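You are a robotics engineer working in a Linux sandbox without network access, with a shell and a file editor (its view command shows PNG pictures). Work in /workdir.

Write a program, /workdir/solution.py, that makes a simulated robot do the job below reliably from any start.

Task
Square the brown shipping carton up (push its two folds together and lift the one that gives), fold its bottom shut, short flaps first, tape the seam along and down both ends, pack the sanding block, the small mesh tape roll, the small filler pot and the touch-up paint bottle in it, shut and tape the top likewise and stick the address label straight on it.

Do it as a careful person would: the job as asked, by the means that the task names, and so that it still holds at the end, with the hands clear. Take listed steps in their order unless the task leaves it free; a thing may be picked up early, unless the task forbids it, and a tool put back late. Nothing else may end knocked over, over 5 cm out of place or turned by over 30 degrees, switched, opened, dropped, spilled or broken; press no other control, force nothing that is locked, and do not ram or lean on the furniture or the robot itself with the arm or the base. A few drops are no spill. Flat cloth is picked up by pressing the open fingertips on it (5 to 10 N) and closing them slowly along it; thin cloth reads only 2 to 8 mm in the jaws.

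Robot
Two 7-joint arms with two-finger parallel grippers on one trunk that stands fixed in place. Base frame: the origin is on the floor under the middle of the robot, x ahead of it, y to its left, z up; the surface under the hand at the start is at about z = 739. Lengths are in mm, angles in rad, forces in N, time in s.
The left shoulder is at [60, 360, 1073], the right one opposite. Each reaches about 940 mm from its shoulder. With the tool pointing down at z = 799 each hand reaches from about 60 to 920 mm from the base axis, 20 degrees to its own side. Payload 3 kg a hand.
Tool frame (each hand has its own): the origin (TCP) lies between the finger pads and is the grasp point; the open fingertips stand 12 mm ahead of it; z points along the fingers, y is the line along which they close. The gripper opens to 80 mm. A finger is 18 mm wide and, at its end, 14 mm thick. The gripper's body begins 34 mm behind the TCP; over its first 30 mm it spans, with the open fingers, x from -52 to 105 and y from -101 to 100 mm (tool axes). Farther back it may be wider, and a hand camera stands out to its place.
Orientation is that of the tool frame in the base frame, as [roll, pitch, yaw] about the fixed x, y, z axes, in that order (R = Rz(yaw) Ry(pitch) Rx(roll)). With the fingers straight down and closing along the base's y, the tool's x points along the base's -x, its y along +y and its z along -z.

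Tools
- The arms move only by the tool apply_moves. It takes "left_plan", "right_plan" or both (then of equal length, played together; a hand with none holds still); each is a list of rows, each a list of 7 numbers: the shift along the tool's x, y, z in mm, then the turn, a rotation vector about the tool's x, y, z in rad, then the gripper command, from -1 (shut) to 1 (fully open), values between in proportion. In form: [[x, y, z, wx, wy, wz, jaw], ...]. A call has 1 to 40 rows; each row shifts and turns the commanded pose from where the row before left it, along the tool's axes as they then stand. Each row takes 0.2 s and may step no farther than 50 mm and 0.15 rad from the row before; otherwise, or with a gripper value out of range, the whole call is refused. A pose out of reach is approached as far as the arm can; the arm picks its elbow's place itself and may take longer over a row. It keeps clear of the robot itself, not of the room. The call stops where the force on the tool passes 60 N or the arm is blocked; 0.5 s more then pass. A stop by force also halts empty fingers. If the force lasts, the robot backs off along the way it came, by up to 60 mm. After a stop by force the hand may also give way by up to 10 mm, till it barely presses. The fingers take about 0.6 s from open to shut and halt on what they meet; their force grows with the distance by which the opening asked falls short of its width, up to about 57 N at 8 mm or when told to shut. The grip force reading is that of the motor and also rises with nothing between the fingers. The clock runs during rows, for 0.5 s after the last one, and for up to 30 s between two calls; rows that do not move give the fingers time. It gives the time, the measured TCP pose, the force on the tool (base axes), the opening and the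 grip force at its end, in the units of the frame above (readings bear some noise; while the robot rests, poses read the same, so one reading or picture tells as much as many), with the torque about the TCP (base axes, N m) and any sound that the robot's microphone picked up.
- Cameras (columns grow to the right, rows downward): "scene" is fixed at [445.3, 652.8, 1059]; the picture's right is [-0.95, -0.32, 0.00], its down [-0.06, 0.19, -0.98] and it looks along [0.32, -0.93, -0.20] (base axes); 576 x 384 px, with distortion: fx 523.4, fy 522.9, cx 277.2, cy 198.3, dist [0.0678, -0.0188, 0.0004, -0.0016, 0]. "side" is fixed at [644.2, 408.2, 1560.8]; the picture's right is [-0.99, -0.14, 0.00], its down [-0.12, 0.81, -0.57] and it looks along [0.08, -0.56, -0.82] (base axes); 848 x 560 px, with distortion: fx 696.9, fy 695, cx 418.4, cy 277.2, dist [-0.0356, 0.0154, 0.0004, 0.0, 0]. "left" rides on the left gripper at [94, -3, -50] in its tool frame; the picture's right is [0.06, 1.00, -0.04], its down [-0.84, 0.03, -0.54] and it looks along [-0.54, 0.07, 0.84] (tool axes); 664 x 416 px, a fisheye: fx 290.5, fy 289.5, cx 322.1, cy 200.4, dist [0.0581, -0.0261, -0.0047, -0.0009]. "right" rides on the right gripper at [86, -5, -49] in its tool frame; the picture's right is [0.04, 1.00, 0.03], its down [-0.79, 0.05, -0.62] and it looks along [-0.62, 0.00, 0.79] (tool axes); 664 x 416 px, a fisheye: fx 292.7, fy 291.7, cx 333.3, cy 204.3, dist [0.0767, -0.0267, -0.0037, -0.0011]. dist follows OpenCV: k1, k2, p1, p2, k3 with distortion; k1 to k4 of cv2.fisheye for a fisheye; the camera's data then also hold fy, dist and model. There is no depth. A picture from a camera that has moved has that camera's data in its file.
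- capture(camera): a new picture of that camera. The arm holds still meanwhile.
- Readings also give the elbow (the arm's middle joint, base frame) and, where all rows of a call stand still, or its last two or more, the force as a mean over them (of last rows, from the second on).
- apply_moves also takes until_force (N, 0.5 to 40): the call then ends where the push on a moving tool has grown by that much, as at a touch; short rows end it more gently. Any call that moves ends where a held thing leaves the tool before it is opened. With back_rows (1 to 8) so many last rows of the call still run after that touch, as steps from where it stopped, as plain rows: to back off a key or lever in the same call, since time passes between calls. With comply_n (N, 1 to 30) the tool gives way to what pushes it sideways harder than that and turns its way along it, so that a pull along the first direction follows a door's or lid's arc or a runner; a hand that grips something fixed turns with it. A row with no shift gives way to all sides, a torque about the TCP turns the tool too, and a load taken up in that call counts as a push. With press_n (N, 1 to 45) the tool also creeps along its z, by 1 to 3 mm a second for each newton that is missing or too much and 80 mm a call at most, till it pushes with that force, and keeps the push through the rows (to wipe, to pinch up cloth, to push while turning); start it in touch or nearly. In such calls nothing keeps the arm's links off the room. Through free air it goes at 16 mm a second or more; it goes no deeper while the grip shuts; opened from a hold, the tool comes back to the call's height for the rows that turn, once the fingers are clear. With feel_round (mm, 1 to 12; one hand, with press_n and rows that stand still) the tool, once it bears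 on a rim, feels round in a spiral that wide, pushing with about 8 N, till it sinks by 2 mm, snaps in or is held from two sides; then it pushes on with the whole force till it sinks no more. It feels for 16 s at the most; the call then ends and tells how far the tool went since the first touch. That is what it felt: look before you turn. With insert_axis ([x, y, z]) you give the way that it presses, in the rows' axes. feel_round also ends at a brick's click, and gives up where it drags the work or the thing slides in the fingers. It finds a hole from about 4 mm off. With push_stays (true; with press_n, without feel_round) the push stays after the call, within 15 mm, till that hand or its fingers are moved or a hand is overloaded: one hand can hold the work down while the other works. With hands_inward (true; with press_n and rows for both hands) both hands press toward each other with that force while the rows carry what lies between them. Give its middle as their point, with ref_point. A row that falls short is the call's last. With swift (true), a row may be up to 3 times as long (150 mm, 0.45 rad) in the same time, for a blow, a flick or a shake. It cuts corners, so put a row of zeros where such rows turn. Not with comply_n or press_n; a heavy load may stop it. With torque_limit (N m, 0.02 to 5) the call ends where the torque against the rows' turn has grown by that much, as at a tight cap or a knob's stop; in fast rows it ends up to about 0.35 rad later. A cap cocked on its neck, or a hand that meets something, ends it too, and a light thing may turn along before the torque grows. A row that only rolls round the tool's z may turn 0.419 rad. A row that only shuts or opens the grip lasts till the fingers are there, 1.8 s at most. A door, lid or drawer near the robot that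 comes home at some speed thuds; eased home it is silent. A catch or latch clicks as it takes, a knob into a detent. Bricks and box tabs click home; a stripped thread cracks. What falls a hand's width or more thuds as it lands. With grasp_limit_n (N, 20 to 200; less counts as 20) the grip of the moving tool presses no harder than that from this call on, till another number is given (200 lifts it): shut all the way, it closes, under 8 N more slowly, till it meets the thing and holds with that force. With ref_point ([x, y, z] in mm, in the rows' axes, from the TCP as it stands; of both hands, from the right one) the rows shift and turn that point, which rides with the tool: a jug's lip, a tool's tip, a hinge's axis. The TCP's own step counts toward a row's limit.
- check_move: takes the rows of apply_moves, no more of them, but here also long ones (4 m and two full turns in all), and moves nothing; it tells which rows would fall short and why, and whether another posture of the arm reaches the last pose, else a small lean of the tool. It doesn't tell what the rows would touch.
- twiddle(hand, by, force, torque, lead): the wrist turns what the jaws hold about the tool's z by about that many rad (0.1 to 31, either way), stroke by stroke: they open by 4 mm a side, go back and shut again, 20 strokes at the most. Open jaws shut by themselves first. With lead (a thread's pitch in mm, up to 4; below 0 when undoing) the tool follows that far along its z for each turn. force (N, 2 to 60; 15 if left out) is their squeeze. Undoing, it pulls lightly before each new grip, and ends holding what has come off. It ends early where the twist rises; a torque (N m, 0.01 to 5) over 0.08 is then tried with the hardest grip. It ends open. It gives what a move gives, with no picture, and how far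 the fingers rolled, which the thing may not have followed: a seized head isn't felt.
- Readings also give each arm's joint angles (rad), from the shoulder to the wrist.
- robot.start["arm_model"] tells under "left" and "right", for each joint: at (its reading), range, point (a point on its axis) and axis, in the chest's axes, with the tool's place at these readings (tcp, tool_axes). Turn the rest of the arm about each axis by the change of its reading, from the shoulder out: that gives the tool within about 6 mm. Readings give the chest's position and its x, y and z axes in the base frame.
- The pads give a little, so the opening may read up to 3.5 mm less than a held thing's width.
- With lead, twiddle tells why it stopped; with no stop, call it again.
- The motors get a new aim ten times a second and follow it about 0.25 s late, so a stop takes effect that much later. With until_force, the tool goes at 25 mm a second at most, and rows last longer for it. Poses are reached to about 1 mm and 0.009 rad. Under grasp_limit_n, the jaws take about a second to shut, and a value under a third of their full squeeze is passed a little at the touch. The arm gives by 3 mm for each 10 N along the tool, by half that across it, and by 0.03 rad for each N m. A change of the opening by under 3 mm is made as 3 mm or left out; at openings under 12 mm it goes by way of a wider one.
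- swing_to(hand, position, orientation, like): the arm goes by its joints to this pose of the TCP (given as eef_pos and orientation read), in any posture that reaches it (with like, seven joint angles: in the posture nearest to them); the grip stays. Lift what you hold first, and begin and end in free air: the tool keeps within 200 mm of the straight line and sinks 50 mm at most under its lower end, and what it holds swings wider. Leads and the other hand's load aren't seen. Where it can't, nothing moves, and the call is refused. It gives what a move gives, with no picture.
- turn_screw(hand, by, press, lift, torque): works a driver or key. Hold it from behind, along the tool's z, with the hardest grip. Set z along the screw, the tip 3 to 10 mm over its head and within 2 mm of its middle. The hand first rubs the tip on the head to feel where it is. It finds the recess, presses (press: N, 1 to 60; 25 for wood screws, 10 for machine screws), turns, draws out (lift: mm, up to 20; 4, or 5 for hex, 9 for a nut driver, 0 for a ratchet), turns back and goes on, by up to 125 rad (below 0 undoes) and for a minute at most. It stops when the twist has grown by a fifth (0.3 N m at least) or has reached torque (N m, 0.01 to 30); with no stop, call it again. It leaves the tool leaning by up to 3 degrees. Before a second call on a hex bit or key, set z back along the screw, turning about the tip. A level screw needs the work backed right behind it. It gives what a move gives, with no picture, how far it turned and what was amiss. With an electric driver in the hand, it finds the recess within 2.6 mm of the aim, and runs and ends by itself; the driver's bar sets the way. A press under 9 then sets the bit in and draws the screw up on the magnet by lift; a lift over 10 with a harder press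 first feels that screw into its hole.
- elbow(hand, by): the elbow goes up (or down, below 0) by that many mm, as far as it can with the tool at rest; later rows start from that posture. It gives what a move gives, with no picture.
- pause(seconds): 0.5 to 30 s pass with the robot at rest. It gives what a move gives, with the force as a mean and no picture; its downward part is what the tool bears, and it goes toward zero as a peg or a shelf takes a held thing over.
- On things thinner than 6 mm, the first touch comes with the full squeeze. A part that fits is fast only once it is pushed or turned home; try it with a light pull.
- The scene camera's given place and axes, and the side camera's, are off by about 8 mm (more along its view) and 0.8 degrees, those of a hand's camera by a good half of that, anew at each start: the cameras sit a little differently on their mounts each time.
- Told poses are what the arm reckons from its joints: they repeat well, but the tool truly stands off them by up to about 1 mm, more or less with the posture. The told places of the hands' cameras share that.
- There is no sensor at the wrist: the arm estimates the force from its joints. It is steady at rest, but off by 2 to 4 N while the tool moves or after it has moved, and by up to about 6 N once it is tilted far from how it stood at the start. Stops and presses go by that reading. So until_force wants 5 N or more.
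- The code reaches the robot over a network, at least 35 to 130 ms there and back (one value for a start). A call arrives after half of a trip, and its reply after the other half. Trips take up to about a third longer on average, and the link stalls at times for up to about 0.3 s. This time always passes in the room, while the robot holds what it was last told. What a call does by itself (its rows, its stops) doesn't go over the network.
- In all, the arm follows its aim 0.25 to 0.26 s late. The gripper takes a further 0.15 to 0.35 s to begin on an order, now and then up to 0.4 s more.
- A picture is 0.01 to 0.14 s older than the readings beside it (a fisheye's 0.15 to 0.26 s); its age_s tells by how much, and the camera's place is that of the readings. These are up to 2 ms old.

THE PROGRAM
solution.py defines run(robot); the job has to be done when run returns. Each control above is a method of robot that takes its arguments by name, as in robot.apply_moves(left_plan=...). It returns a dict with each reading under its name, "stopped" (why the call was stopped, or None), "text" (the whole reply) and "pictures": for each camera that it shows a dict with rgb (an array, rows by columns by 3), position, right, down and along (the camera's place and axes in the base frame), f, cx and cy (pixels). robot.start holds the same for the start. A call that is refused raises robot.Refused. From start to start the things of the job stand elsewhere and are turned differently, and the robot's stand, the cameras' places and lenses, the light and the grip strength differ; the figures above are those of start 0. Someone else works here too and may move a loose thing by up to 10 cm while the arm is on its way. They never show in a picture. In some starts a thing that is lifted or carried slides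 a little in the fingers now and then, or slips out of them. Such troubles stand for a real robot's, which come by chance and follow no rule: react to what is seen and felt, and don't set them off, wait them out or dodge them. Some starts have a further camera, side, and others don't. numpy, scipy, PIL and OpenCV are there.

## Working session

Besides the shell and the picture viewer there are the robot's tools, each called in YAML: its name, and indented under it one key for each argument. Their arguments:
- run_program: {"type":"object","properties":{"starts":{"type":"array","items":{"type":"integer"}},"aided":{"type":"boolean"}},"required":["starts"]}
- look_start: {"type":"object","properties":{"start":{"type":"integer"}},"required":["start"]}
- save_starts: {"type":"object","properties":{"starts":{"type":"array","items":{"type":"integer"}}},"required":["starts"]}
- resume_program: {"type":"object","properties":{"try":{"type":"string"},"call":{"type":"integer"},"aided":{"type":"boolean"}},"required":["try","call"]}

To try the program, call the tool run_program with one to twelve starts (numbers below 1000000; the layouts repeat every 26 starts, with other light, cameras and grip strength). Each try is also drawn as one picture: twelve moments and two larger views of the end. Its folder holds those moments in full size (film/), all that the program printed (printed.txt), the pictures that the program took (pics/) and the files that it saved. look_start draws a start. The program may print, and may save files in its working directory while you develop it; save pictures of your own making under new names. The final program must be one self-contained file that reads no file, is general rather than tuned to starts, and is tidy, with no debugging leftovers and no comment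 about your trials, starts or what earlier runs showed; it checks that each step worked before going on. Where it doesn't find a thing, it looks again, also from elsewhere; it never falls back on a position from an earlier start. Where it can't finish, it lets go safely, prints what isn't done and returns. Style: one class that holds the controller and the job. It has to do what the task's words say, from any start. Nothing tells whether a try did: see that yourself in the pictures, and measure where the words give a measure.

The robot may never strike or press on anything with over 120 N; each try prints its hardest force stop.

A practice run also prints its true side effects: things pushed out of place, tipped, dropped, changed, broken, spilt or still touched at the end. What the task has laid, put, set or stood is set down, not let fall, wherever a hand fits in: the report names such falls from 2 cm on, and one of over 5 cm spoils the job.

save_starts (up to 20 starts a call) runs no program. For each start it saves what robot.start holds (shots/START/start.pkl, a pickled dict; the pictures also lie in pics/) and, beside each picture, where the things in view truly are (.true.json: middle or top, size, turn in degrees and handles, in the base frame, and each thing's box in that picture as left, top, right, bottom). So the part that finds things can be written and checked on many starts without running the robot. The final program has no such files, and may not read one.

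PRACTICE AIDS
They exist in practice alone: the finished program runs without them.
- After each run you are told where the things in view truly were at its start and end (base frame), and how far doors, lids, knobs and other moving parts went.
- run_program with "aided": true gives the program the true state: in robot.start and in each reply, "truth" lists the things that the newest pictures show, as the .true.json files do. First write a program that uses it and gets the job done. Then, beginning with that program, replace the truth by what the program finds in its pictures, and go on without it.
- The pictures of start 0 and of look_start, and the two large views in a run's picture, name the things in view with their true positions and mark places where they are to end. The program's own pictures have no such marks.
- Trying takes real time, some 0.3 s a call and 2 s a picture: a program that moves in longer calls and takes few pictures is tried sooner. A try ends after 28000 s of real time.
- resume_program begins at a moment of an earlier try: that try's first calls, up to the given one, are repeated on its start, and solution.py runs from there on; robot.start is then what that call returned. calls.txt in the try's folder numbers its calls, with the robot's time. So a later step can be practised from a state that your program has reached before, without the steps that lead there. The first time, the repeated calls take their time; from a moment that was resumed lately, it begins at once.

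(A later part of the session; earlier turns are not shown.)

```bash
cd /workdir && wc -l dev/*.py && cat dev/job.py
```

```text
  126 dev/base.py
   11 dev/body.py
   56 dev/cam.py
  107 dev/dry.py
   30 dev/e1.py
   30 dev/e2.py
   38 dev/e3.py
   40 dev/e4.py
   62 dev/e5.py
   40 dev/e6.py
   39 dev/e7.py
   32 dev/e8.py
    9 dev/e9.py
   24 dev/extra.py
   22 dev/h6.py
  499 dev/job.py
   16 dev/k1.py
   50 dev/kin.py
  129 dev/wrap.py
 1360 total
import numpy as np
import cv2
from types import SimpleNamespace as Thing
from scipy.spatial.transform import Rotation

UP = np.array([0., 0., 1.])
HANDS = ('left', 'right')
SHOULDER = np.array([60., 360.])
WORK_YAW = -10
TOP = 103


def unit(v):
    v = np.asarray(v, float)
    return v / np.linalg.norm(v)


def sin(deg):
    return np.sin(np.radians(deg))


def cos(deg):
    return np.cos(np.radians(deg))


def rot(axis, deg):
    return Rotation.from_rotvec(unit(axis) * np.radians(deg)).as_matrix()


def pose(point, R, tip=(0, 0, 0)):
    """The pose with axes R that brings its own point `tip` to `point`."""
    T = np.eye(4)
    T[:3, :3] = R
    T[:3, 3] = point - R @ np.asarray(tip, float)
    return T


def axes(z, x):
    z = unit(z)
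    x = unit(np.asarray(x) - z * np.dot(x, z))
    return np.column_stack([x, np.cross(z, x), z])


def between(A, B, s):
    w = Rotation.from_matrix(A[:3, :3].T @ B[:3, :3]).as_rotvec()
    return pose(A[:3, 3] * (1 - s) + B[:3, 3] * s, A[:3, :3] @ Rotation.from_rotvec(w * s).as_matrix())


def shifted(T, by):
    return pose(T[:3, 3] + by, T[:3, :3])


def apart(A, B):
    return np.linalg.norm(A[:3, 3] - B[:3, 3]), Rotation.from_matrix(A[:3, :3].T @ B[:3, :3]).magnitude()


class Trouble(Exception):
    pass


class Packer:
    STEPS = ['survey', 'make_room', 'square', 'brace', 'steer', 'stand', 'short_bottom', 'long_bottom', 'fetch_gun', 'shut_bottom', 'tape_bottom', 'return_gun', 'turn_over', 'pack', 'short_top', 'long_top', 'fetch_again', 'shut_top', 'tape_top', 'return_again', 'label']

    def __init__(self, robot):
        self.robot = robot
        self.now = robot.start
        self.jaw = {h: 80. for h in HANDS}
        self.aim = {h: self.at(h) for h in HANDS}
        self.home = dict(self.aim)
        self.unsure = {h: False for h in HANDS}
        self.model = robot.start.get('arm_model')
        self.shoulder = {'left': np.array([60, 360, 1073.]), 'right': np.array([60, -360, 1073.])}

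    # ---- moving

    def call(self, name, **args):
        reply = getattr(self.robot, name)(**args)
        if 'left_eef_pos' in reply:
            self.now = reply
        return reply

    def at(self, hand):
        return pose(np.array(self.now[hand + '_eef_pos']), Rotation.from_euler('xyz', self.now[hand + '_orientation']).as_matrix())

    def force(self, hand):
        return np.array(self.now[hand + '_contact_force'])

    def gap(self, hand):
        return self.now[hand + '_finger_gap']

    def give(self, hand):
        return (self.at(hand) - self.aim[hand])[:3, 3]

    def go(self, left=None, right=None, jaw=None, speed=240., turn=.74, wait=0, **options):
        ways = {h: p if isinstance(p, list) else [p] for h, p in zip(HANDS, (left, right)) if p is not None}
        for h in jaw or {}:
            self.jaw[h] = jaw[h]
            ways.setdefault(h, [self.aim[h]])
        count = max(map(len, ways.values()))
        track = {h: [self.aim[h]] for h in ways}
        for i in range(count):
            legs = {h: (track[h][-1], way[min(i, len(way) - 1)]) for h, way in ways.items()}
            far, angle = np.max([apart(*leg) for leg in legs.values()], axis=0)
            n = max(1, int(np.ceil(max(far / speed, angle / turn) * 5 - 1e-6)))
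            for h, leg in legs.items():
                track[h] += [between(*leg, (k + 1) / n) for k in range(n)]
        rows = {}
        for h, way in track.items():
            way += way[-1:] * wait
            steps = [np.linalg.inv(A) @ B for A, B in zip(way, way[1:])]
            rows[h] = [[*map(float, D[:3, 3]), *map(float, Rotation.from_matrix(D[:3, :3]).as_rotvec()), self.jaw[h] / 40 - 1] for D in steps]
        for first in range(0, len(rows[h]), 40):
            stopped = self.call('apply_moves', **{h + '_plan': rows[h][first:first + 40] for h in rows}, **options)['stopped']
            if stopped:
                break
        for h, way in track.items():
            load = np.linalg.norm(self.force(h))
            cut_short = bool(stopped) or h + ' hand out of reach' in self.now['text'] or apart(self.at(h), way[-1])[0] > 5 + load
            self.aim[h] = self.at(h) if cut_short or self.unsure[h] and load < 4 else way[-1]
            self.unsure[h] = cut_short or self.unsure[h] and (load >= 4 or apart(way[0], way[-1])[0] < 15)
        return stopped

    def swing(self, hand, T):
        model = self.model[hand]
        away = T[:2, 3] - model['point'][0][:2]
        like = [float(np.arctan2(away[1], away[0]) * np.sign(model['axis'][0][2])), .2, 0, 2, 0, 1, 0]
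        self.call('swing_to', hand=hand, position=T[:3, 3].tolist(), orientation=Rotation.from_matrix(T[:3, :3]).as_euler('xyz').tolist(), like=like)
        self.aim[hand] = T

    # ---- the carton's frame

    def place(self, centre, yaw):
        self.centre, self.yaw = np.array([centre[0], centre[1], self.table]), yaw
        self.v = np.array([cos(yaw), sin(yaw), 0])
        self.u = np.cross(self.v, UP)

    def spot(self, right, away, up):
        return self.centre + right * self.u + away * self.v + up * UP

    def across(self, lean=0, pitch=0):
        """Fingers down, closing across the carton; lean moves the wrist right, pitch toward the robot."""
        return rot(self.v, lean) @ rot(self.u, pitch) @ axes(-UP, -self.v)

    def along(self, side, lean=0, pitch=0):
        """Fingers down, closing along the carton, the camera and the lean outward."""
        return rot(self.v, side * lean) @ rot(self.u, pitch) @ axes(-UP, side * self.u)

    # ---- the job

    def gun_outline(self):
        """Discs (place, radius) that cover the lying tape gun."""
        middle, nose = self.gun
        discs = [(x, -17, 12) for x in range(-140, -20, 20)] + [(37, 9, 54), (100, -30, 25), (142, -50, 13), (132, -25, 8)]
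        return [(middle + x * nose + y * np.cross(UP, nose), r) for x, y, r in discs]

    def make_room(self):
        """Slides the blank to where both hands get at its folds, if they don't where it lies."""
        right, away, hook = np.meshgrid(np.arange(-20, 61, 5), np.arange(-100, 1, 5), np.arange(-40, 41, 5))

        def crowding(discs, us, vs, margin):
            total = 0
            for place, r in discs:
                a, b = (place - self.centre) @ self.u - right, (place - self.centre) @ self.v - away
                total = total + np.maximum(margin + r - np.hypot(a - np.clip(a, *us), b - np.clip(b, *vs)), 0)
            return total
        middle = self.centre + right[..., None] * self.u + away[..., None] * self.v
        wrist = middle - 200 * self.u + (hook[..., None] - 72) * self.v
        tall = [(g.place, g.width / 2) for name, g in self.goods.items() if name != 'block']
        cost = (crowding(tall, (-280, -200), (hook - 45, hook + 15), 8) + crowding(self.gun_outline(), (0, 205), (-136, 136), 5)
                + crowding(self.gun_outline(), (200, 232), (hook / 3 - 42, hook / 3 + 42), 5) + .5 * np.maximum(-.4 * away - right, 0)
                + np.maximum(np.linalg.norm(wrist[..., :2] - SHOULDER, axis=-1) - 765, 0) + 2 * np.maximum(85 - (middle - self.edge) @ self.inward, 0)
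                + .05 * np.hypot(right, away) + 2 * (np.hypot(right, away) > 0) + .02 * abs(hook + 15))
        right, away, self.hook = (float(a.flat[cost.argmin()]) for a in (right, away, hook))
        self.choose_site()
        if right or away:
            self.slide(right, away, 8)
            self.find_blank()

    def slide(self, right, away, height):
        def finger(a, b, up):
            return pose(self.spot(a, b, height + up), self.across(), (0, 0, 12))
        self.go(right=[finger(0, 0, 100), finger(0, 0, 20)], jaw={'right': 80})
        self.go(right=[finger(0, 0, 0), finger(right, away, 0), finger(right, away, 20)], speed=50)
        self.go(right=finger(100, 0, 190))

    def square(self):
        def lifter(a, up, lean):
            return pose(self.spot(205 + a, self.hook, up), self.across(-lean, 20), (8, 40, 12))

        def stop(a, up, lean):
            return pose(self.spot(205 + a, self.hook / 3, up), self.along(1, lean), (-9, 0, 12))

        def arc(t, press=0):
            slide = -np.interp(t, [15, 25, 40, 65], [0, 55, 120, 195])
< truncated lines 254-282 >
...de going up."""
        def clamp(side, out, turned, lift=0):
            turn = rot(self.u, -turned)
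            middle = self.spot(0, 0, (height * cos(turned) + depth * sin(turned)) / 2 + lift)
            R = rot(self.u, -turned - roll) @ axes(self.v * sin(slant) - side * self.u * cos(slant), -self.v)
            return pose(middle + turn @ (side * (89 + out) * self.u + grip[0] * self.v + grip[1] * UP), R, (9, 0, 12))
        self.both(lambda s: [clamp(s, 70, 90 - roll, 120), clamp(s, 60, 0, 45), clamp(s, 40, 0)], jaw={'left': 0, 'right': 80})
        self.both(lambda s: clamp(s, -8, 0), speed=60)
        self.both(lambda s: clamp(s, -8, 0, 25))
        self.place(self.site, WORK_YAW)
        self.both(lambda s: [clamp(s, -8, t, 25) for t in range(0, 91, 15)])
        self.both(lambda s: [clamp(s, -8, 90, -2), clamp(s, 25, 90)], speed=60)
        self.both(lambda s: [clamp(s, 60, 90, 30), clamp(s, 70, 90 - roll, 170)])

    def both(self, way, **options):
        return self.go(way(-1), way(1), **options)

    def choose_site(self):
        """A place that both arms reach well, within the blank's own outline or well clear of the goods."""
        turn = abs(self.yaw - WORK_YAW)
        room = 190 - 89 * cos(turn) - 124 * sin(turn)
        spots = np.array([self.spot(a, b, 0) for a in np.arange(-200, room, 4) for b in range(-150, 1, 5)])
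        stretch = np.linalg.norm(spots[:, :2] - SHOULDER, axis=1)
        gaps = {name: np.linalg.norm(np.maximum(abs((g.place - spots) @ rot(UP, WORK_YAW))[:, :2] - [130, 89], 0), axis=1) for name, g in self.goods.items()}
        crowded = np.maximum(np.minimum((self.centre - spots) @ self.u - room, 125 - np.min(list(gaps.values()), axis=0)), 110 - gaps['block'])
        cost = (5 * np.maximum(88 - (spots - self.edge) @ self.inward, 0) + 5 * np.maximum(crowded, 0) + np.maximum(2 * (stretch - 758), .5 * (758 - stretch))
                + .5 * abs(645 - spots[:, 0]) + 3 * np.maximum(606 - spots[:, 0], 0) + .1 * np.linalg.norm(spots - self.centre, axis=1))
        self.site = spots[cost.argmin()]

    def steer(self):
        def pinch(up):
            return pose(self.spot(65, -108, 234 + up), self.across(-5))
        self.go(right=[pinch(70), pinch(0)], jaw={'right': 80})
        self.go(jaw={'right': 0}, wait=3)
        self.place(self.site + 18 * self.u, WORK_YAW)
        self.go(right=pinch(0), speed=80, turn=.4)
        self.go(jaw={'right': 60}, wait=2)
        self.go(right=pinch(70))

    def stand(self):
        self.place(self.site, WORK_YAW)
        self.tip(271, 248, (-9, 57), 0, 13)

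    def aside(self, side, rim):
        return pose(max(self.site, self.centre, key=lambda p: -side * p[1]) + [-70, -side * 240 + 30, rim + 180], axes(-UP, [-1, 0, 0]))

    def ready(self, rim):
        self.both(lambda s: self.aside(s, rim), jaw={'left': 80, 'right': 80})
        for hand in HANDS:
            q = self.now[hand + '_joint angles']
            if abs(q[2]) > .45 or abs(q[4]) > 1:
                self.swing(hand, self.aim[hand])

    def fold_short(self, rim, creased):
        def point(end, right, r, t, off):
            return self.spot(right, end * (122 - r * sin(t) + (2 + off) * cos(t)), rim - 4.5 + r * cos(t) + (2 + off) * sin(t))

        def near(t, off=0):
            r, edge = (77, 54) if t < 60 else (63, 40)
            return pose(point(-1, -30, r, t, off), rot(UP, -15) @ self.along(-1, 5, 30), (0, edge, 12))

        def far(t, off=0):
            return pose(point(1, 45, 78, t, off), self.along(1, 3, np.interp(t, [30, 80], [12, 0])), (0, -40, 12))

        def pin(t, off=0):
            return pose(point(1, 45, 55, t, off), self.along(1, 5), (0, 12, 12))
        self.ready(rim)
        self.locate()
        if creased:
            self.go([shifted(near(0, 50), 60 * UP - 60 * self.u), near(0, 30)], [shifted(pin(45, 15), 50 * UP), pin(45, 15)], jaw={'right': 0})
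            self.go(right=[pin(t) for t in range(50, 91, 10)] + [pin(90, -5)], speed=80)
            self.locate()
            self.go(left=[near(t) for t in range(0, 91, 10)] + [near(90, -2)], speed=80)
            self.go(right=[pin(60, 5), shifted(pin(45, 15), 25 * UP)])
            self.go(right=[shifted(far(35), 20 * UP)], jaw={'right': 80}, wait=2)
        else:
            self.go([shifted(near(0, 50), 60 * UP - 60 * self.u), near(0, 20)], [shifted(far(0, 20), 50 * UP), far(0, 20)])
            self.go([near(t) for t in range(0, 41, 10)], [far(t) for t in range(0, 41, 10)], speed=80)
            self.go(left=[near(t) for t in range(50, 91, 10)] + [near(90, -2)], speed=80)
        self.go(right=[far(t) for t in range(40, 91, 10)] + [far(90, -2)], speed=80)
        self.go(left=[shifted(near(90, 10), -8 * self.v), shifted(near(90, 30), -70 * self.v), pose(self.spot(-70, -160, rim + 125), self.along(-1, 10))])

    def fold_long(self, rim):
        def side_flap(s, t, off=0):
            r, edge = (79, -9) if t < 60 else (61, 9)
            return pose(self.spot(s * (87 - r * sin(t) + (2 + off) * cos(t)), 0, rim + r * cos(t) + (2 + off) * sin(t)), self.along(s, 30), (edge, 0, 12))

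        def fold(s):
            return [side_flap(s, t, -3) for t in range(0, 91, 10)] + [side_flap(s, 90, -6)] * (s < 0)
        self.locate()
        self.go(left=[shifted(side_flap(-1, 0, 50), 40 * UP - 100 * self.v), side_flap(-1, 0, 30)])
        self.go(left=fold(-1), speed=80)
        self.go(right=[shifted(self.aim['right'], 110 * UP), shifted(side_flap(1, 0, 40), 60 * UP), side_flap(1, 0, 25)])
        self.go(right=fold(1), speed=80)
        self.both(lambda s: [side_flap(s, t, 3) for t in (80, 60, 40, 20)] + [shifted(side_flap(s, 0, 40), 80 * UP)])

    def short_bottom(self):
        self.fold_short(186, True)

    def long_bottom(self):
        self.fold_long(186)

    def gun_pose(self, away, up, steep, right=0):
        """The right hand's pose that has the gun's roller there, its nose so many degrees down."""
        R = rot(self.u, -steep) @ axes(-self.u, -self.v)
        return pose(self.spot(right, away, up), R, self.roller)

    def fetch_gun(self):
        middle, nose = self.find_gun()
        grip = pose(middle - 33 * nose - 17 * np.cross(UP, nose), axes(-UP, -nose))
        self.gun_rest, self.roller = grip, np.array([-175., -33.5, 0])
        self.go(right=[pose(self.spot(220, -100, 330), self.across(25)), shifted(grip, 200 * UP), shifted(grip, 50 * UP)], jaw={'right': 40})
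        self.go(right=grip, speed=100)
        self.go(jaw={'right': 0}, wait=3, grasp_limit_n=200)
        self.go(right=[shifted(grip, up * UP) for up in (5, 15, 30, 220)], speed=120)
        self.go(right=self.gun_pose(120, 280, 45, 220), speed=150)

    def shut(self, rim):
        def presser(up):
            return pose(self.spot(0, 10, rim + up), rot(UP, -35) @ self.across(0, 22), (9, 0, 12))
        self.locate()
        self.go(left=[pose(self.spot(-170, -60, rim + 150), self.across(-25)), presser(110)], jaw={'left': 80})
        self.go(left=presser(50), speed=100)
        self.go(left=presser(20), speed=60)
        self.go(left=presser(-5), speed=60)

    def tape(self, rim):
        def steady(up):
            return pose(self.spot(-60, 0, rim + up), self.along(-1, 25), (9, 0, 12))
        self.locate()
        self.go(right=[self.gun_pose(130, rim + 70, 50, 150), self.gun_pose(156, rim + 10, 62, 40), self.gun_pose(150, rim - 45, 74)])
        way = [self.gun_pose(128, rim - 45, 74), self.gun_pose(130, rim - 5, 74)]
        way += [self.gun_pose(124 + 8 * cos(t), rim + 2 + 8 * sin(t), 74) for t in (0, 30, 60, 90)]
        self.go(right=way + [self.gun_pose(80, rim + 11, 80)], speed=50)
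        self.go(left=[shifted(self.aim['left'], 20 * UP), shifted(steady(20), -60 * self.u)])
        self.go(right=[self.gun_pose(30, rim + 11, 70), self.gun_pose(-70, rim + 10, 42)], speed=80)
        self.go(left=steady(20))
        self.go(left=steady(-5), speed=60)
        way = [self.gun_pose(-124 - 10 * sin(t), rim + 2 + 8 * cos(t), 36) for t in (0, 30, 60, 90)]
        self.go(right=way + [self.gun_pose(-125, rim - 10, 36), self.gun_pose(-125, rim - 41, 36)], speed=50)
        for steep in range(49, 62, 3):
            self.go(right=[self.gun_pose(-127, rim - 41, t) for t in range(steep - 10 * (steep == 49), steep + 1, 5)], speed=80)
            if 'snap' in self.now['text']:
                break
        self.go(right=self.gun_pose(-160, rim - 40, steep), speed=80)
        self.go([steady(30), shifted(steady(120), -150 * self.u)], [self.gun_pose(-150, rim + 40, 55, 100), self.gun_pose(0, rim + 100, 20, 250)])

    def return_gun(self):
        self.go(right=[shifted(self.gun_rest, up * UP) for up in (200, 40, 25)], speed=130)
        self.go(right=self.gun_rest, speed=50)
        self.go(jaw={'right': 40}, wait=3)
        self.go(right=shifted(self.gun_rest, 250 * UP))

    def turn_over(self):
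        self.ready(186)
        self.locate()
        self.tip(248, 188, (-52, 58), 60, 4)
        self.tip(188, 248, (-22, 51), 0, 14)

    def shut_bottom(self):
        self.shut(186)

    def tape_bottom(self):
        self.tape(186)

    def short_top(self):
        self.fold_short(TOP, False)

    def long_top(self):
        self.fold_long(TOP)

    def shut_top(self):
        self.shut(TOP)

    def tape_top(self):
        self.tape(TOP)

    def fetch_again(self):
        self.fetch_gun()

    def return_again(self):
        self.return_gun()

    def clearance(self, T, jaw, things):
        """How far the hand at this pose keeps from these upright things."""
        parts = [(x, s * (jaw / 2 + y), z) for x in (-10, 0, 10) for s in (-1, 1) for y, z in ((0, 12), (14, 12), (21, -6), (26, -20))]
        parts += [(s * x, y, z) for s in (-1, 1) for y in range(-100, 101, 20) for x, z in ((21, -34), (32, -55), (32, -100))]
        parts += [(x, y, z) for x in (-52, 75, 108) for y in (-16, 16) for z in (-43, -85)]
        points = np.array(parts) @ T[:3, :3].T + T[:3, 3]
        least = 99
        for thing in things:
            p = (points - thing.place) @ rot(UP, thing.yaw)
            radius = thing.width / 2 * (thing.width == thing.length)
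            d = abs(p[:, :2]) - [thing.width / 2 - radius, thing.length / 2 - radius]
            beside = np.linalg.norm(np.maximum(d, 0), axis=1) + np.minimum(d.max(axis=1), 0) - radius
            least = min(least, np.maximum(beside, p[:, 2]).min())
        return least

    def stretch(self, hand, T):
        """The distance from shoulder to wrist that this pose takes; an arm has 719 mm."""
        x, y, z = (T[:3, 3] - self.shoulder[hand]) @ T[:3, :3]
        return np.hypot(np.hypot(x, y) - 88, z - 210)

    def plan_grip(self, name):
        thing = self.goods[name]
        others = [g for g in self.goods.values() if g is not thing] + [Thing(place=self.spot(0, 0, 190), width=248, length=178, yaw=self.yaw)]
        turns = np.arange(-100, 151, 10) if name != 'block' else (thing.yaw - self.yaw) % 180 - np.array([0, 180])
        choices = sorted((abs(tilt) + .5 * abs(lean - 6) + .05 * abs(turn - 45), turn, lean, tilt)
                         for turn in turns if -110 < turn < 160 for lean in range(-12, 25, 6) for tilt in range(-18, 19, 6))
        best = np.inf, None, None
        for cost, turn, lean, tilt in choices:
            grip = pose(thing.place - (3 if name == 'roll' else 7) * UP, rot(UP, turn) @ self.along(-1, lean, tilt))
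            cost += 5 * max(0, self.stretch('left', grip) - 708)
            if cost < best[0]:
                cost += 5 * max(0, 10 - self.clearance(grip, thing.width + 14, others))
                best = min(best, (cost, grip, lean), key=lambda b: b[0])
        return best[1:]

    def pick(self, name):
        grip, lean = self.plan_grip(name)
        width = self.goods[name].width
        above = shifted(grip, (self.table + 270 - grip[2, 3]) * UP - 20 * unit(np.r_[grip[:2, 3] - SHOULDER, 0]))
        self.go(left=[pose(self.spot(-150, 0, 280), self.across()), above, shifted(grip, 60 * UP)], jaw={'left': min(width + 14, 80)})
        self.go(left=grip, speed=80)
        self.go(jaw={'left': 0}, wait=2, grasp_limit_n=20)
        self.go(left=shifted(grip, 70 * UP), speed=100)
        self.go(left=[above, pose(self.spot(-100, 0, 280), self.across())])
        del self.goods[name]
        return width, grip[2, 3] - self.table - 6, lean

    def pack(self):
        def inside(up, share=1.):
            return pose(self.spot(-side * (27 + 1.1 * lean * share), away * share, up), self.along(side, lean * share, tilt * share))
        self.ready(186)
        for name, side, away, tilt in (('bottle', -1, -34, -20), ('pot', -1, 20, 4), ('roll', 1, -5, 0), ('block', 1, -5, 0)):
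            floor = 4 + height if name == 'block' else 4 - .5 * min(tilt, 0)
            height = self.goods[name].height
            width, hang, lean = self.pick(name)
            lean = np.clip(lean, 6, 6 if name == 'block' else 9)
            self.go(left=inside(270, 0))
            self.locate()
            self.go(left=[inside(260, 0), inside(135, 0), inside(115), inside(floor + hang + 12)], speed=120)
            self.go(left=inside(floor + hang - 6), until_force=6)
            self.go(jaw={'left': 80 if name == 'bottle' else width + 8}, wait=2)
            self.go(left=[inside(115), inside(135, 0), inside(270, 0)], speed=150)
        self.go(left=pose(self.spot(-100, 0, 300), self.across()))

    def label(self):
        def taker(back, up):
            return pose(middle - (34 + back) * way + up * UP, axes(way - UP, np.cross(way, UP)), (0, 0, 12))

        def layer(away, up):
            return pose(self.spot(42, away, TOP + up), self.along(1, 0, 40), (0, 0, 12))

        def presser(away, up):
            return pose(self.spot(42, away, TOP + up), self.across(), (0, 0, 12))
        self.go(left=self.aside(-1, 186))
        self.locate()
        middle, way = self.find_label()
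        for shift in range(0, 161, 10):
            right, away = -shift, -min(shift / 2, (self.centre - self.edge) @ self.inward - 65)
            if self.clearance(taker(22, 0), 30, [Thing(place=self.spot(right, away, TOP + 2), width=248, length=178, yaw=self.yaw)]) > 8:
                break
        if shift:
            self.slide(right, away, TOP - 4)
            self.locate()
        self.go(right=[taker(40, 170), taker(22, 25)], jaw={'right': 30})
        self.go(right=[taker(22, -3), taker(0, -3), taker(-2, 14)], speed=60)
        self.go(jaw={'right': 0}, wait=3)
        self.go(right=[taker(5, 35), taker(25, 150)], speed=100)
        self.go(right=[layer(-3, 130), layer(-3, 90)])
        self.go(right=[layer(-4, 82), layer(-27, 52), layer(-37, 24)], speed=40)
        self.go(jaw={'right': 14}, wait=3)
        self.go(right=[layer(-54, 38), layer(-74, 44)], speed=40)
        self.go(right=[layer(-74, 80), presser(34, 40)], jaw={'right': 30})
        self.go(right=[presser(away, up) for away in (34, -4, -42) for up in (14, -2, -2, 14)], speed=60)
        self.go(right=presser(0, 120))
```

```bash
cd /workdir && cat dev/wrap.py && cat mk.py && cat dev/extra.py && cat show.sh last.sh tail.sh pics.sh
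```

```text
# ======== dev wrapper
import pickle, base64, sys, traceback
_log = open('log.txt', 'w')
np.set_printoptions(precision=1, suppress=True, linewidth=200)
def log(*a):
    print(*a, file=_log, flush=True)
def ints(x): return ','.join('%d' % round(float(a)) for a in x)

STRICT = True
KNOWN = ('C', 'carton leaflet', 'label feeder', 'sanding', 'small', 'touch-up', 'address label', 'red tape gun')
class Dev(Packer):
    def __init__(self, robot):
        super().__init__(robot)
        self.n, self.T, self.heard = 0, {}, ''
        if STATE: self.__dict__.update(pickle.loads(base64.b64decode(STATE)))
        self.take(robot.start)

    def take(self, r):
        for t in r.get('truth') or []:
            t['n'] = self.n
            self.T[t['name'].replace('brown shipping carton', 'C')] = t

    def call(self, name, **a):
        r = super().call(name, **a)
        self.n += 1
        self.take(r)
        if name == 'swing_to': self.line('swing', r['stopped'])
        for s in r['text'].split('\n'):
            if s.strip() and not s.startswith(('left', 'right', 'chest', 'time_s', 'scene', 'side', 'stops so far', 'picture', 'taken', 'stopped in', 'hardest')): self.heard += ' [' + s[:130] + ']'
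        return r

    def F(self): return np.array([self.u, self.v, UP]) if hasattr(self, 'u') else np.eye(3)

    def true(self):
        s = []; T = {k: t for k, t in self.T.items() if t['n'] == self.n}
        if not hasattr(self, 'u'): return ''
        for a, b in (('C', 'C back wall'), ('C left wall', 'C right wall')):
            if a in T and b in T:
                s.append('c=' + ints(self.F() @ ((np.array(T[a]['centre']) + T[b]['centre']) / 2 - self.centre))); break
        else:
            if 'C' in T: s.append('w=' + ints(self.F() @ (np.array(T['C']['centre']) - self.centre)))
        if 'C' in T: s.append('y%d' % ((T['C']['yaw'] - self.yaw + 45) % 90 - 45) + (' tilt%d' % T['C']['tilt']) * (T['C']['tilt'] != 90))
        for k in ('C left wall', 'C right wall', 'C back wall'):
            if k in T: s.append('th%d' % round(180 - T[k]['now'] if 'back' in k else T[k]['now'])); break
        for e in ('bottom', 'top'):
            now = np.array([self.T[k]['now'] if k in self.T else 0 for k in ('C %s %s flap' % (w, e) for w in ('left', 'right', 'front', 'back'))])
            if abs(now - self.__dict__.setdefault('was', {}).get(e, 0)).max() > 2.5: s.append(e[0] + ':' + ints(now)); self.was[e] = now
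        if 'red tape gun' in T and self.jaw['right'] == 0 and self.gap('right') > 12:
            H = self.at('right'); s.append('gun ' + ints(H[:3, :3].T @ (T['red tape gun']['centre'] - H[:3, 3])))
            s.append('roller ' + ints(self.F() @ (H[:3, 3] + H[:3, :3] @ self.roller - self.centre)))
        for k in ('small filler pot', 'touch-up paint bottle', 'small mesh tape roll', 'sanding block', 'address label', 'touch-up goods board'):
            if k in T:
                now = (ints(self.F() @ (np.array(T[k]['centre']) - self.centre)), T[k]['tilt']); was = self.__dict__.setdefault('was', {}).get(k)
                if was is not None and np.linalg.norm(np.subtract(was, T[k]['centre'])) > 1.5: s.append('%s %s t%d' % (k.split()[-1], *now) + ' y%d' % (T[k]['yaw'] - self.yaw + 90) * ('label' in k))
                self.was[k] = T[k]['centre']
        return ' '.join(s) if T else ''

    def line(self, tag, stopped, extra=''):
        F = self.F()
        extra += ''.join(' grip%s %d/%d' % (h[0], self.gap(h), self.now[h + '_finger_force']) for h in HANDS if self.now[h + '_finger_force'] > 8 and self.gap(h) > 2 and tag[:4] in ('pick', 'fetc', 'stee'))
        log(self.n, tag, 'L', ints(F @ self.force('left')), 'R', ints(F @ self.force('right')), '|', self.true(), extra, (stopped or '')[15:75], self.heard); self.heard = ''

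    def go(self, left=None, right=None, **k):
        s = super().go(left, right, **k)
        extra = ''
        for h, p in zip(HANDS, (left, right)):
            if p is not None:
                p = p[-1] if isinstance(p, list) else p
                far, ang = apart(self.at(h), p)
                if (far > 12 or ang > .07) and 'until_force' not in k: extra += ' MISS %s %s %.2f q %s' % (h, ints(self.F() @ (self.at(h) - p)[:3, 3]), ang, np.array(self.now[h + '_joint angles']))
        if extra: extra += '\n      ' + ' '.join(x for x in self.now['text'].split('\n') if not x.startswith(('left_', 'right_', 'chest', 'time_s')))[:330]
        f = sys._getframe(1)
        while f.f_code.co_name in ('both', '<lambda>', 'move'): f = f.f_back
        self.line('%s:%d' % (f.f_code.co_name, f.f_lineno), s, extra)
        if 'thud' in self.now['text']: raise Trouble('thud')
        if STRICT and (extra or (s and 'limit' in s)): raise Trouble('strict')
        return s

    def survey(self):
        C = self.T['C']
        self.table = C['foot_top_z'][0] + .5
        self.place(C['centre'], C['yaw'] + 90)
        self.place(self.spot(85, 0, 0), self.yaw)
        _, _, x, a = min([(686.0, -156.0, 515, -8), (629.0, -192.0, 490, -9), (666.0, -182.0, 535, -3), (718.0, 0.0, 550, -5), (688.0, -111.0, 540, 0), (705.0, -73.0, 540, -5), (676.0, -104.0, 520, -5), (716.0, -37.0, 580, 5), (670.0, -77.0, 505, -5), (683.0, -114.0, 510, -8), (698.0, -13.0, 540, -3), (745.0, -183.0, 548, -5), (686.0, 55.0, 545, 0)], key=lambda e: np.hypot(e[0] - C['centre'][0], e[1] - C['centre'][1]))
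        self.go(right=pose(self.spot(300, 0, 300), self.across()))
        self.edge, self.inward = np.array([x, -150, 0]), np.array([cos(a), sin(a), 0])
        self.find_goods()
        self.gun = self.find_gun()

    def find_goods(self):
        self.goods = {}
        for n, k in (('block', 'sanding block'), ('roll', 'small mesh tape roll'), ('pot', 'small filler pot'), ('bottle', 'touch-up paint bottle')):
            t = self.T[k]
            self.goods[n] = Thing(place=np.array([*t['centre'][:2], t['foot_top_z'][1]]), width=t['size'][0], length=t['size'][n == 'block'], height=t['size'][2], yaw=t['yaw'])

    def find_blank(self):
        C = self.T['C']
        self.place(C['centre'], C['yaw'] + 90)
        self.place(self.spot(85, 0, 0), self.yaw)

    def locate(self):
        T = {k: t for k, t in self.T.items() if t['n'] == self.n}
        yaw = self.yaw + (T['C']['yaw'] - self.yaw + 45) % 90 - 45
        for a, b in (('C', 'C back wall'), ('C left wall', 'C right wall')):
            if a in T and b in T:
                return self.place((np.array(T[a]['centre']) + T[b]['centre']) / 2, yaw)
        raise Trouble('no truth')

    def find_gun(self):
        g = self.T['red tape gun']
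        return np.array(g['centre']), np.array([cos(g['yaw']), sin(g['yaw']), 0])

    def find_label(self):
        L = self.T['address label']
        return np.array(L['centre']) + .5 * UP, np.array([cos(L['yaw'] + 90), sin(L['yaw'] + 90), 0])
#EXTRA

def run(robot):
    d = Dev(robot)
    for s in STEPS:
        log('==', s, 't=%d' % d.now['time_s'])
        try:
            getattr(d, s)()
        except Trouble as e:
            log('TROUBLE', e); break
        except Exception:
            log('\n'.join(x[:160] for x in traceback.format_exc().split('\n') if '^^' not in x and '~~' not in x and 'robot_link' not in x)[-700:]); break
        pickle.dump({k: v for k, v in d.__dict__.items() if k not in ('robot', 'now')}, open('after_%s.pkl' % s, 'wb'))
#!/usr/bin/env python3
"""mk.py RUN|- FIRST LAST [extra steps]: builds solution.py for steps FIRST..LAST, resuming from RUN's state before FIRST"""
import sys, re, glob, pickle, base64, os
job = open('/workdir/dev/job.py').read(); wrap = open('/workdir/dev/wrap.py').read()
steps = eval(re.search(r'STEPS = (\[.*?\])', job, re.S).group(1))
run, first, last = sys.argv[1:4]
if first.startswith('+'): i = steps.index(first[1:]) + 1
else: i = steps.index(first)
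todo = (steps[i:steps.index(last) + 1] if last in steps else [last]) + sys.argv[4:]
todo = os.environ.get('PRE', '').split() + todo
state = ''
if run != '-':
    d = glob.glob('/workdir/runs/%03d_%s' % (int(run.split(':')[0]), 'start' + run.split(':')[1] if ':' in run else '*'))[0]
    raw = open(glob.glob(d + '/**/after_%s.pkl' % os.environ.get('AFTER', steps[i - 1]), recursive=True)[0], 'rb').read()
    state = base64.b64encode(raw).decode()
    print('resume', os.path.basename(d), 'call', pickle.loads(raw)['n'])
extra = open('/workdir/dev/extra.py').read() if os.path.exists('/workdir/dev/extra.py') else ''
open('/workdir/solution.py', 'w').write(job + wrap.replace('#EXTRA', extra) + '\nSTEPS = %r\nSTATE = %r\n' % (todo, state))
compile(open('/workdir/solution.py').read(), 's', 'exec')

    def x0(self):
        self.find_goods()

    def cap(self, c):
        return self.call('capture', camera=c)

    def x1(self):
        log(self.T['red tape gun'])
        for back, low in ((32, 0), (45, 0), (55, 0)):
            middle, nose = self.find_gun()
            grip = pose(middle - back * nose - 17 * np.cross(UP, nose) - low * UP, axes(-UP, -nose))
            self.gun_rest, self.roller = grip, np.array([-184., -33.5, 0])
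            self.go(right=[shifted(grip, 250 * UP), shifted(grip, 60 * UP)], jaw={'right': 50})
            if back == 32: self.cap('right')
            self.go(right=grip, speed=100)
            t0 = np.array(self.now['right_torque']); f0 = self.force('right')
            self.go(jaw={'right': 0}, wait=3)
            if back == 32: self.cap('right')
            self.go(right=shifted(grip, 30 * UP), speed=80, wait=3)
            log('torque', (np.array(self.now['right_torque']) - t0) @ grip[:3, :3] * 100, self.force('right') - f0, self.now['right_finger_force'], self.gap('right'))
            self.go(right=shifted(grip, 250 * UP))
            self.cap('right')
            self.return_gun()
#!/bin/bash
# show.sh [N newest runs] [pattern to start at] : logs, and film strips to /tmp/m.png
DS=$(/workdir/last.sh ${1:-1})
for D in $DS; do echo "## $(basename $D)"; sed -n "/${2:-.}/,\$p" $D/log.txt | cut -c1-210 | sed 's/  */ /g; s/\[heard: rip[, rip]*\]/rip/g'; done
python3 - $DS <<'P'
import sys
from PIL import Image
ims=[Image.open(d+'/film.png').crop((0,0,1280,600)) for d in sys.argv[1:]]
M=Image.new('RGB',(1280,600*len(ims)))
for i,m in enumerate(ims): M.paste(m,(0,600*i))
M.save('/tmp/m.png')
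P
#!/bin/bash
# prints the newest run folder
ls -d /workdir/runs/* | sort -V | tail -${1:-1}
#!/bin/bash
# tail.sh N LINES : last lines of the newest N runs' logs
for D in $(/workdir/last.sh ${1:-1}); do echo "## $(basename $D)"; tail -${2:-8} $D/log.txt | cut -c1-200 | sed 's/  */ /g'; done; /workdir/show.sh ${1:-1} NOTHING >/dev/null
#!/bin/bash
# montage of the last N pictures of the newest run
python3 /workdir/montage.py /tmp/m.png ${2:-2} ${3:-600} $(ls $(/workdir/last.sh)/pics/*.png | tail -$1)
```

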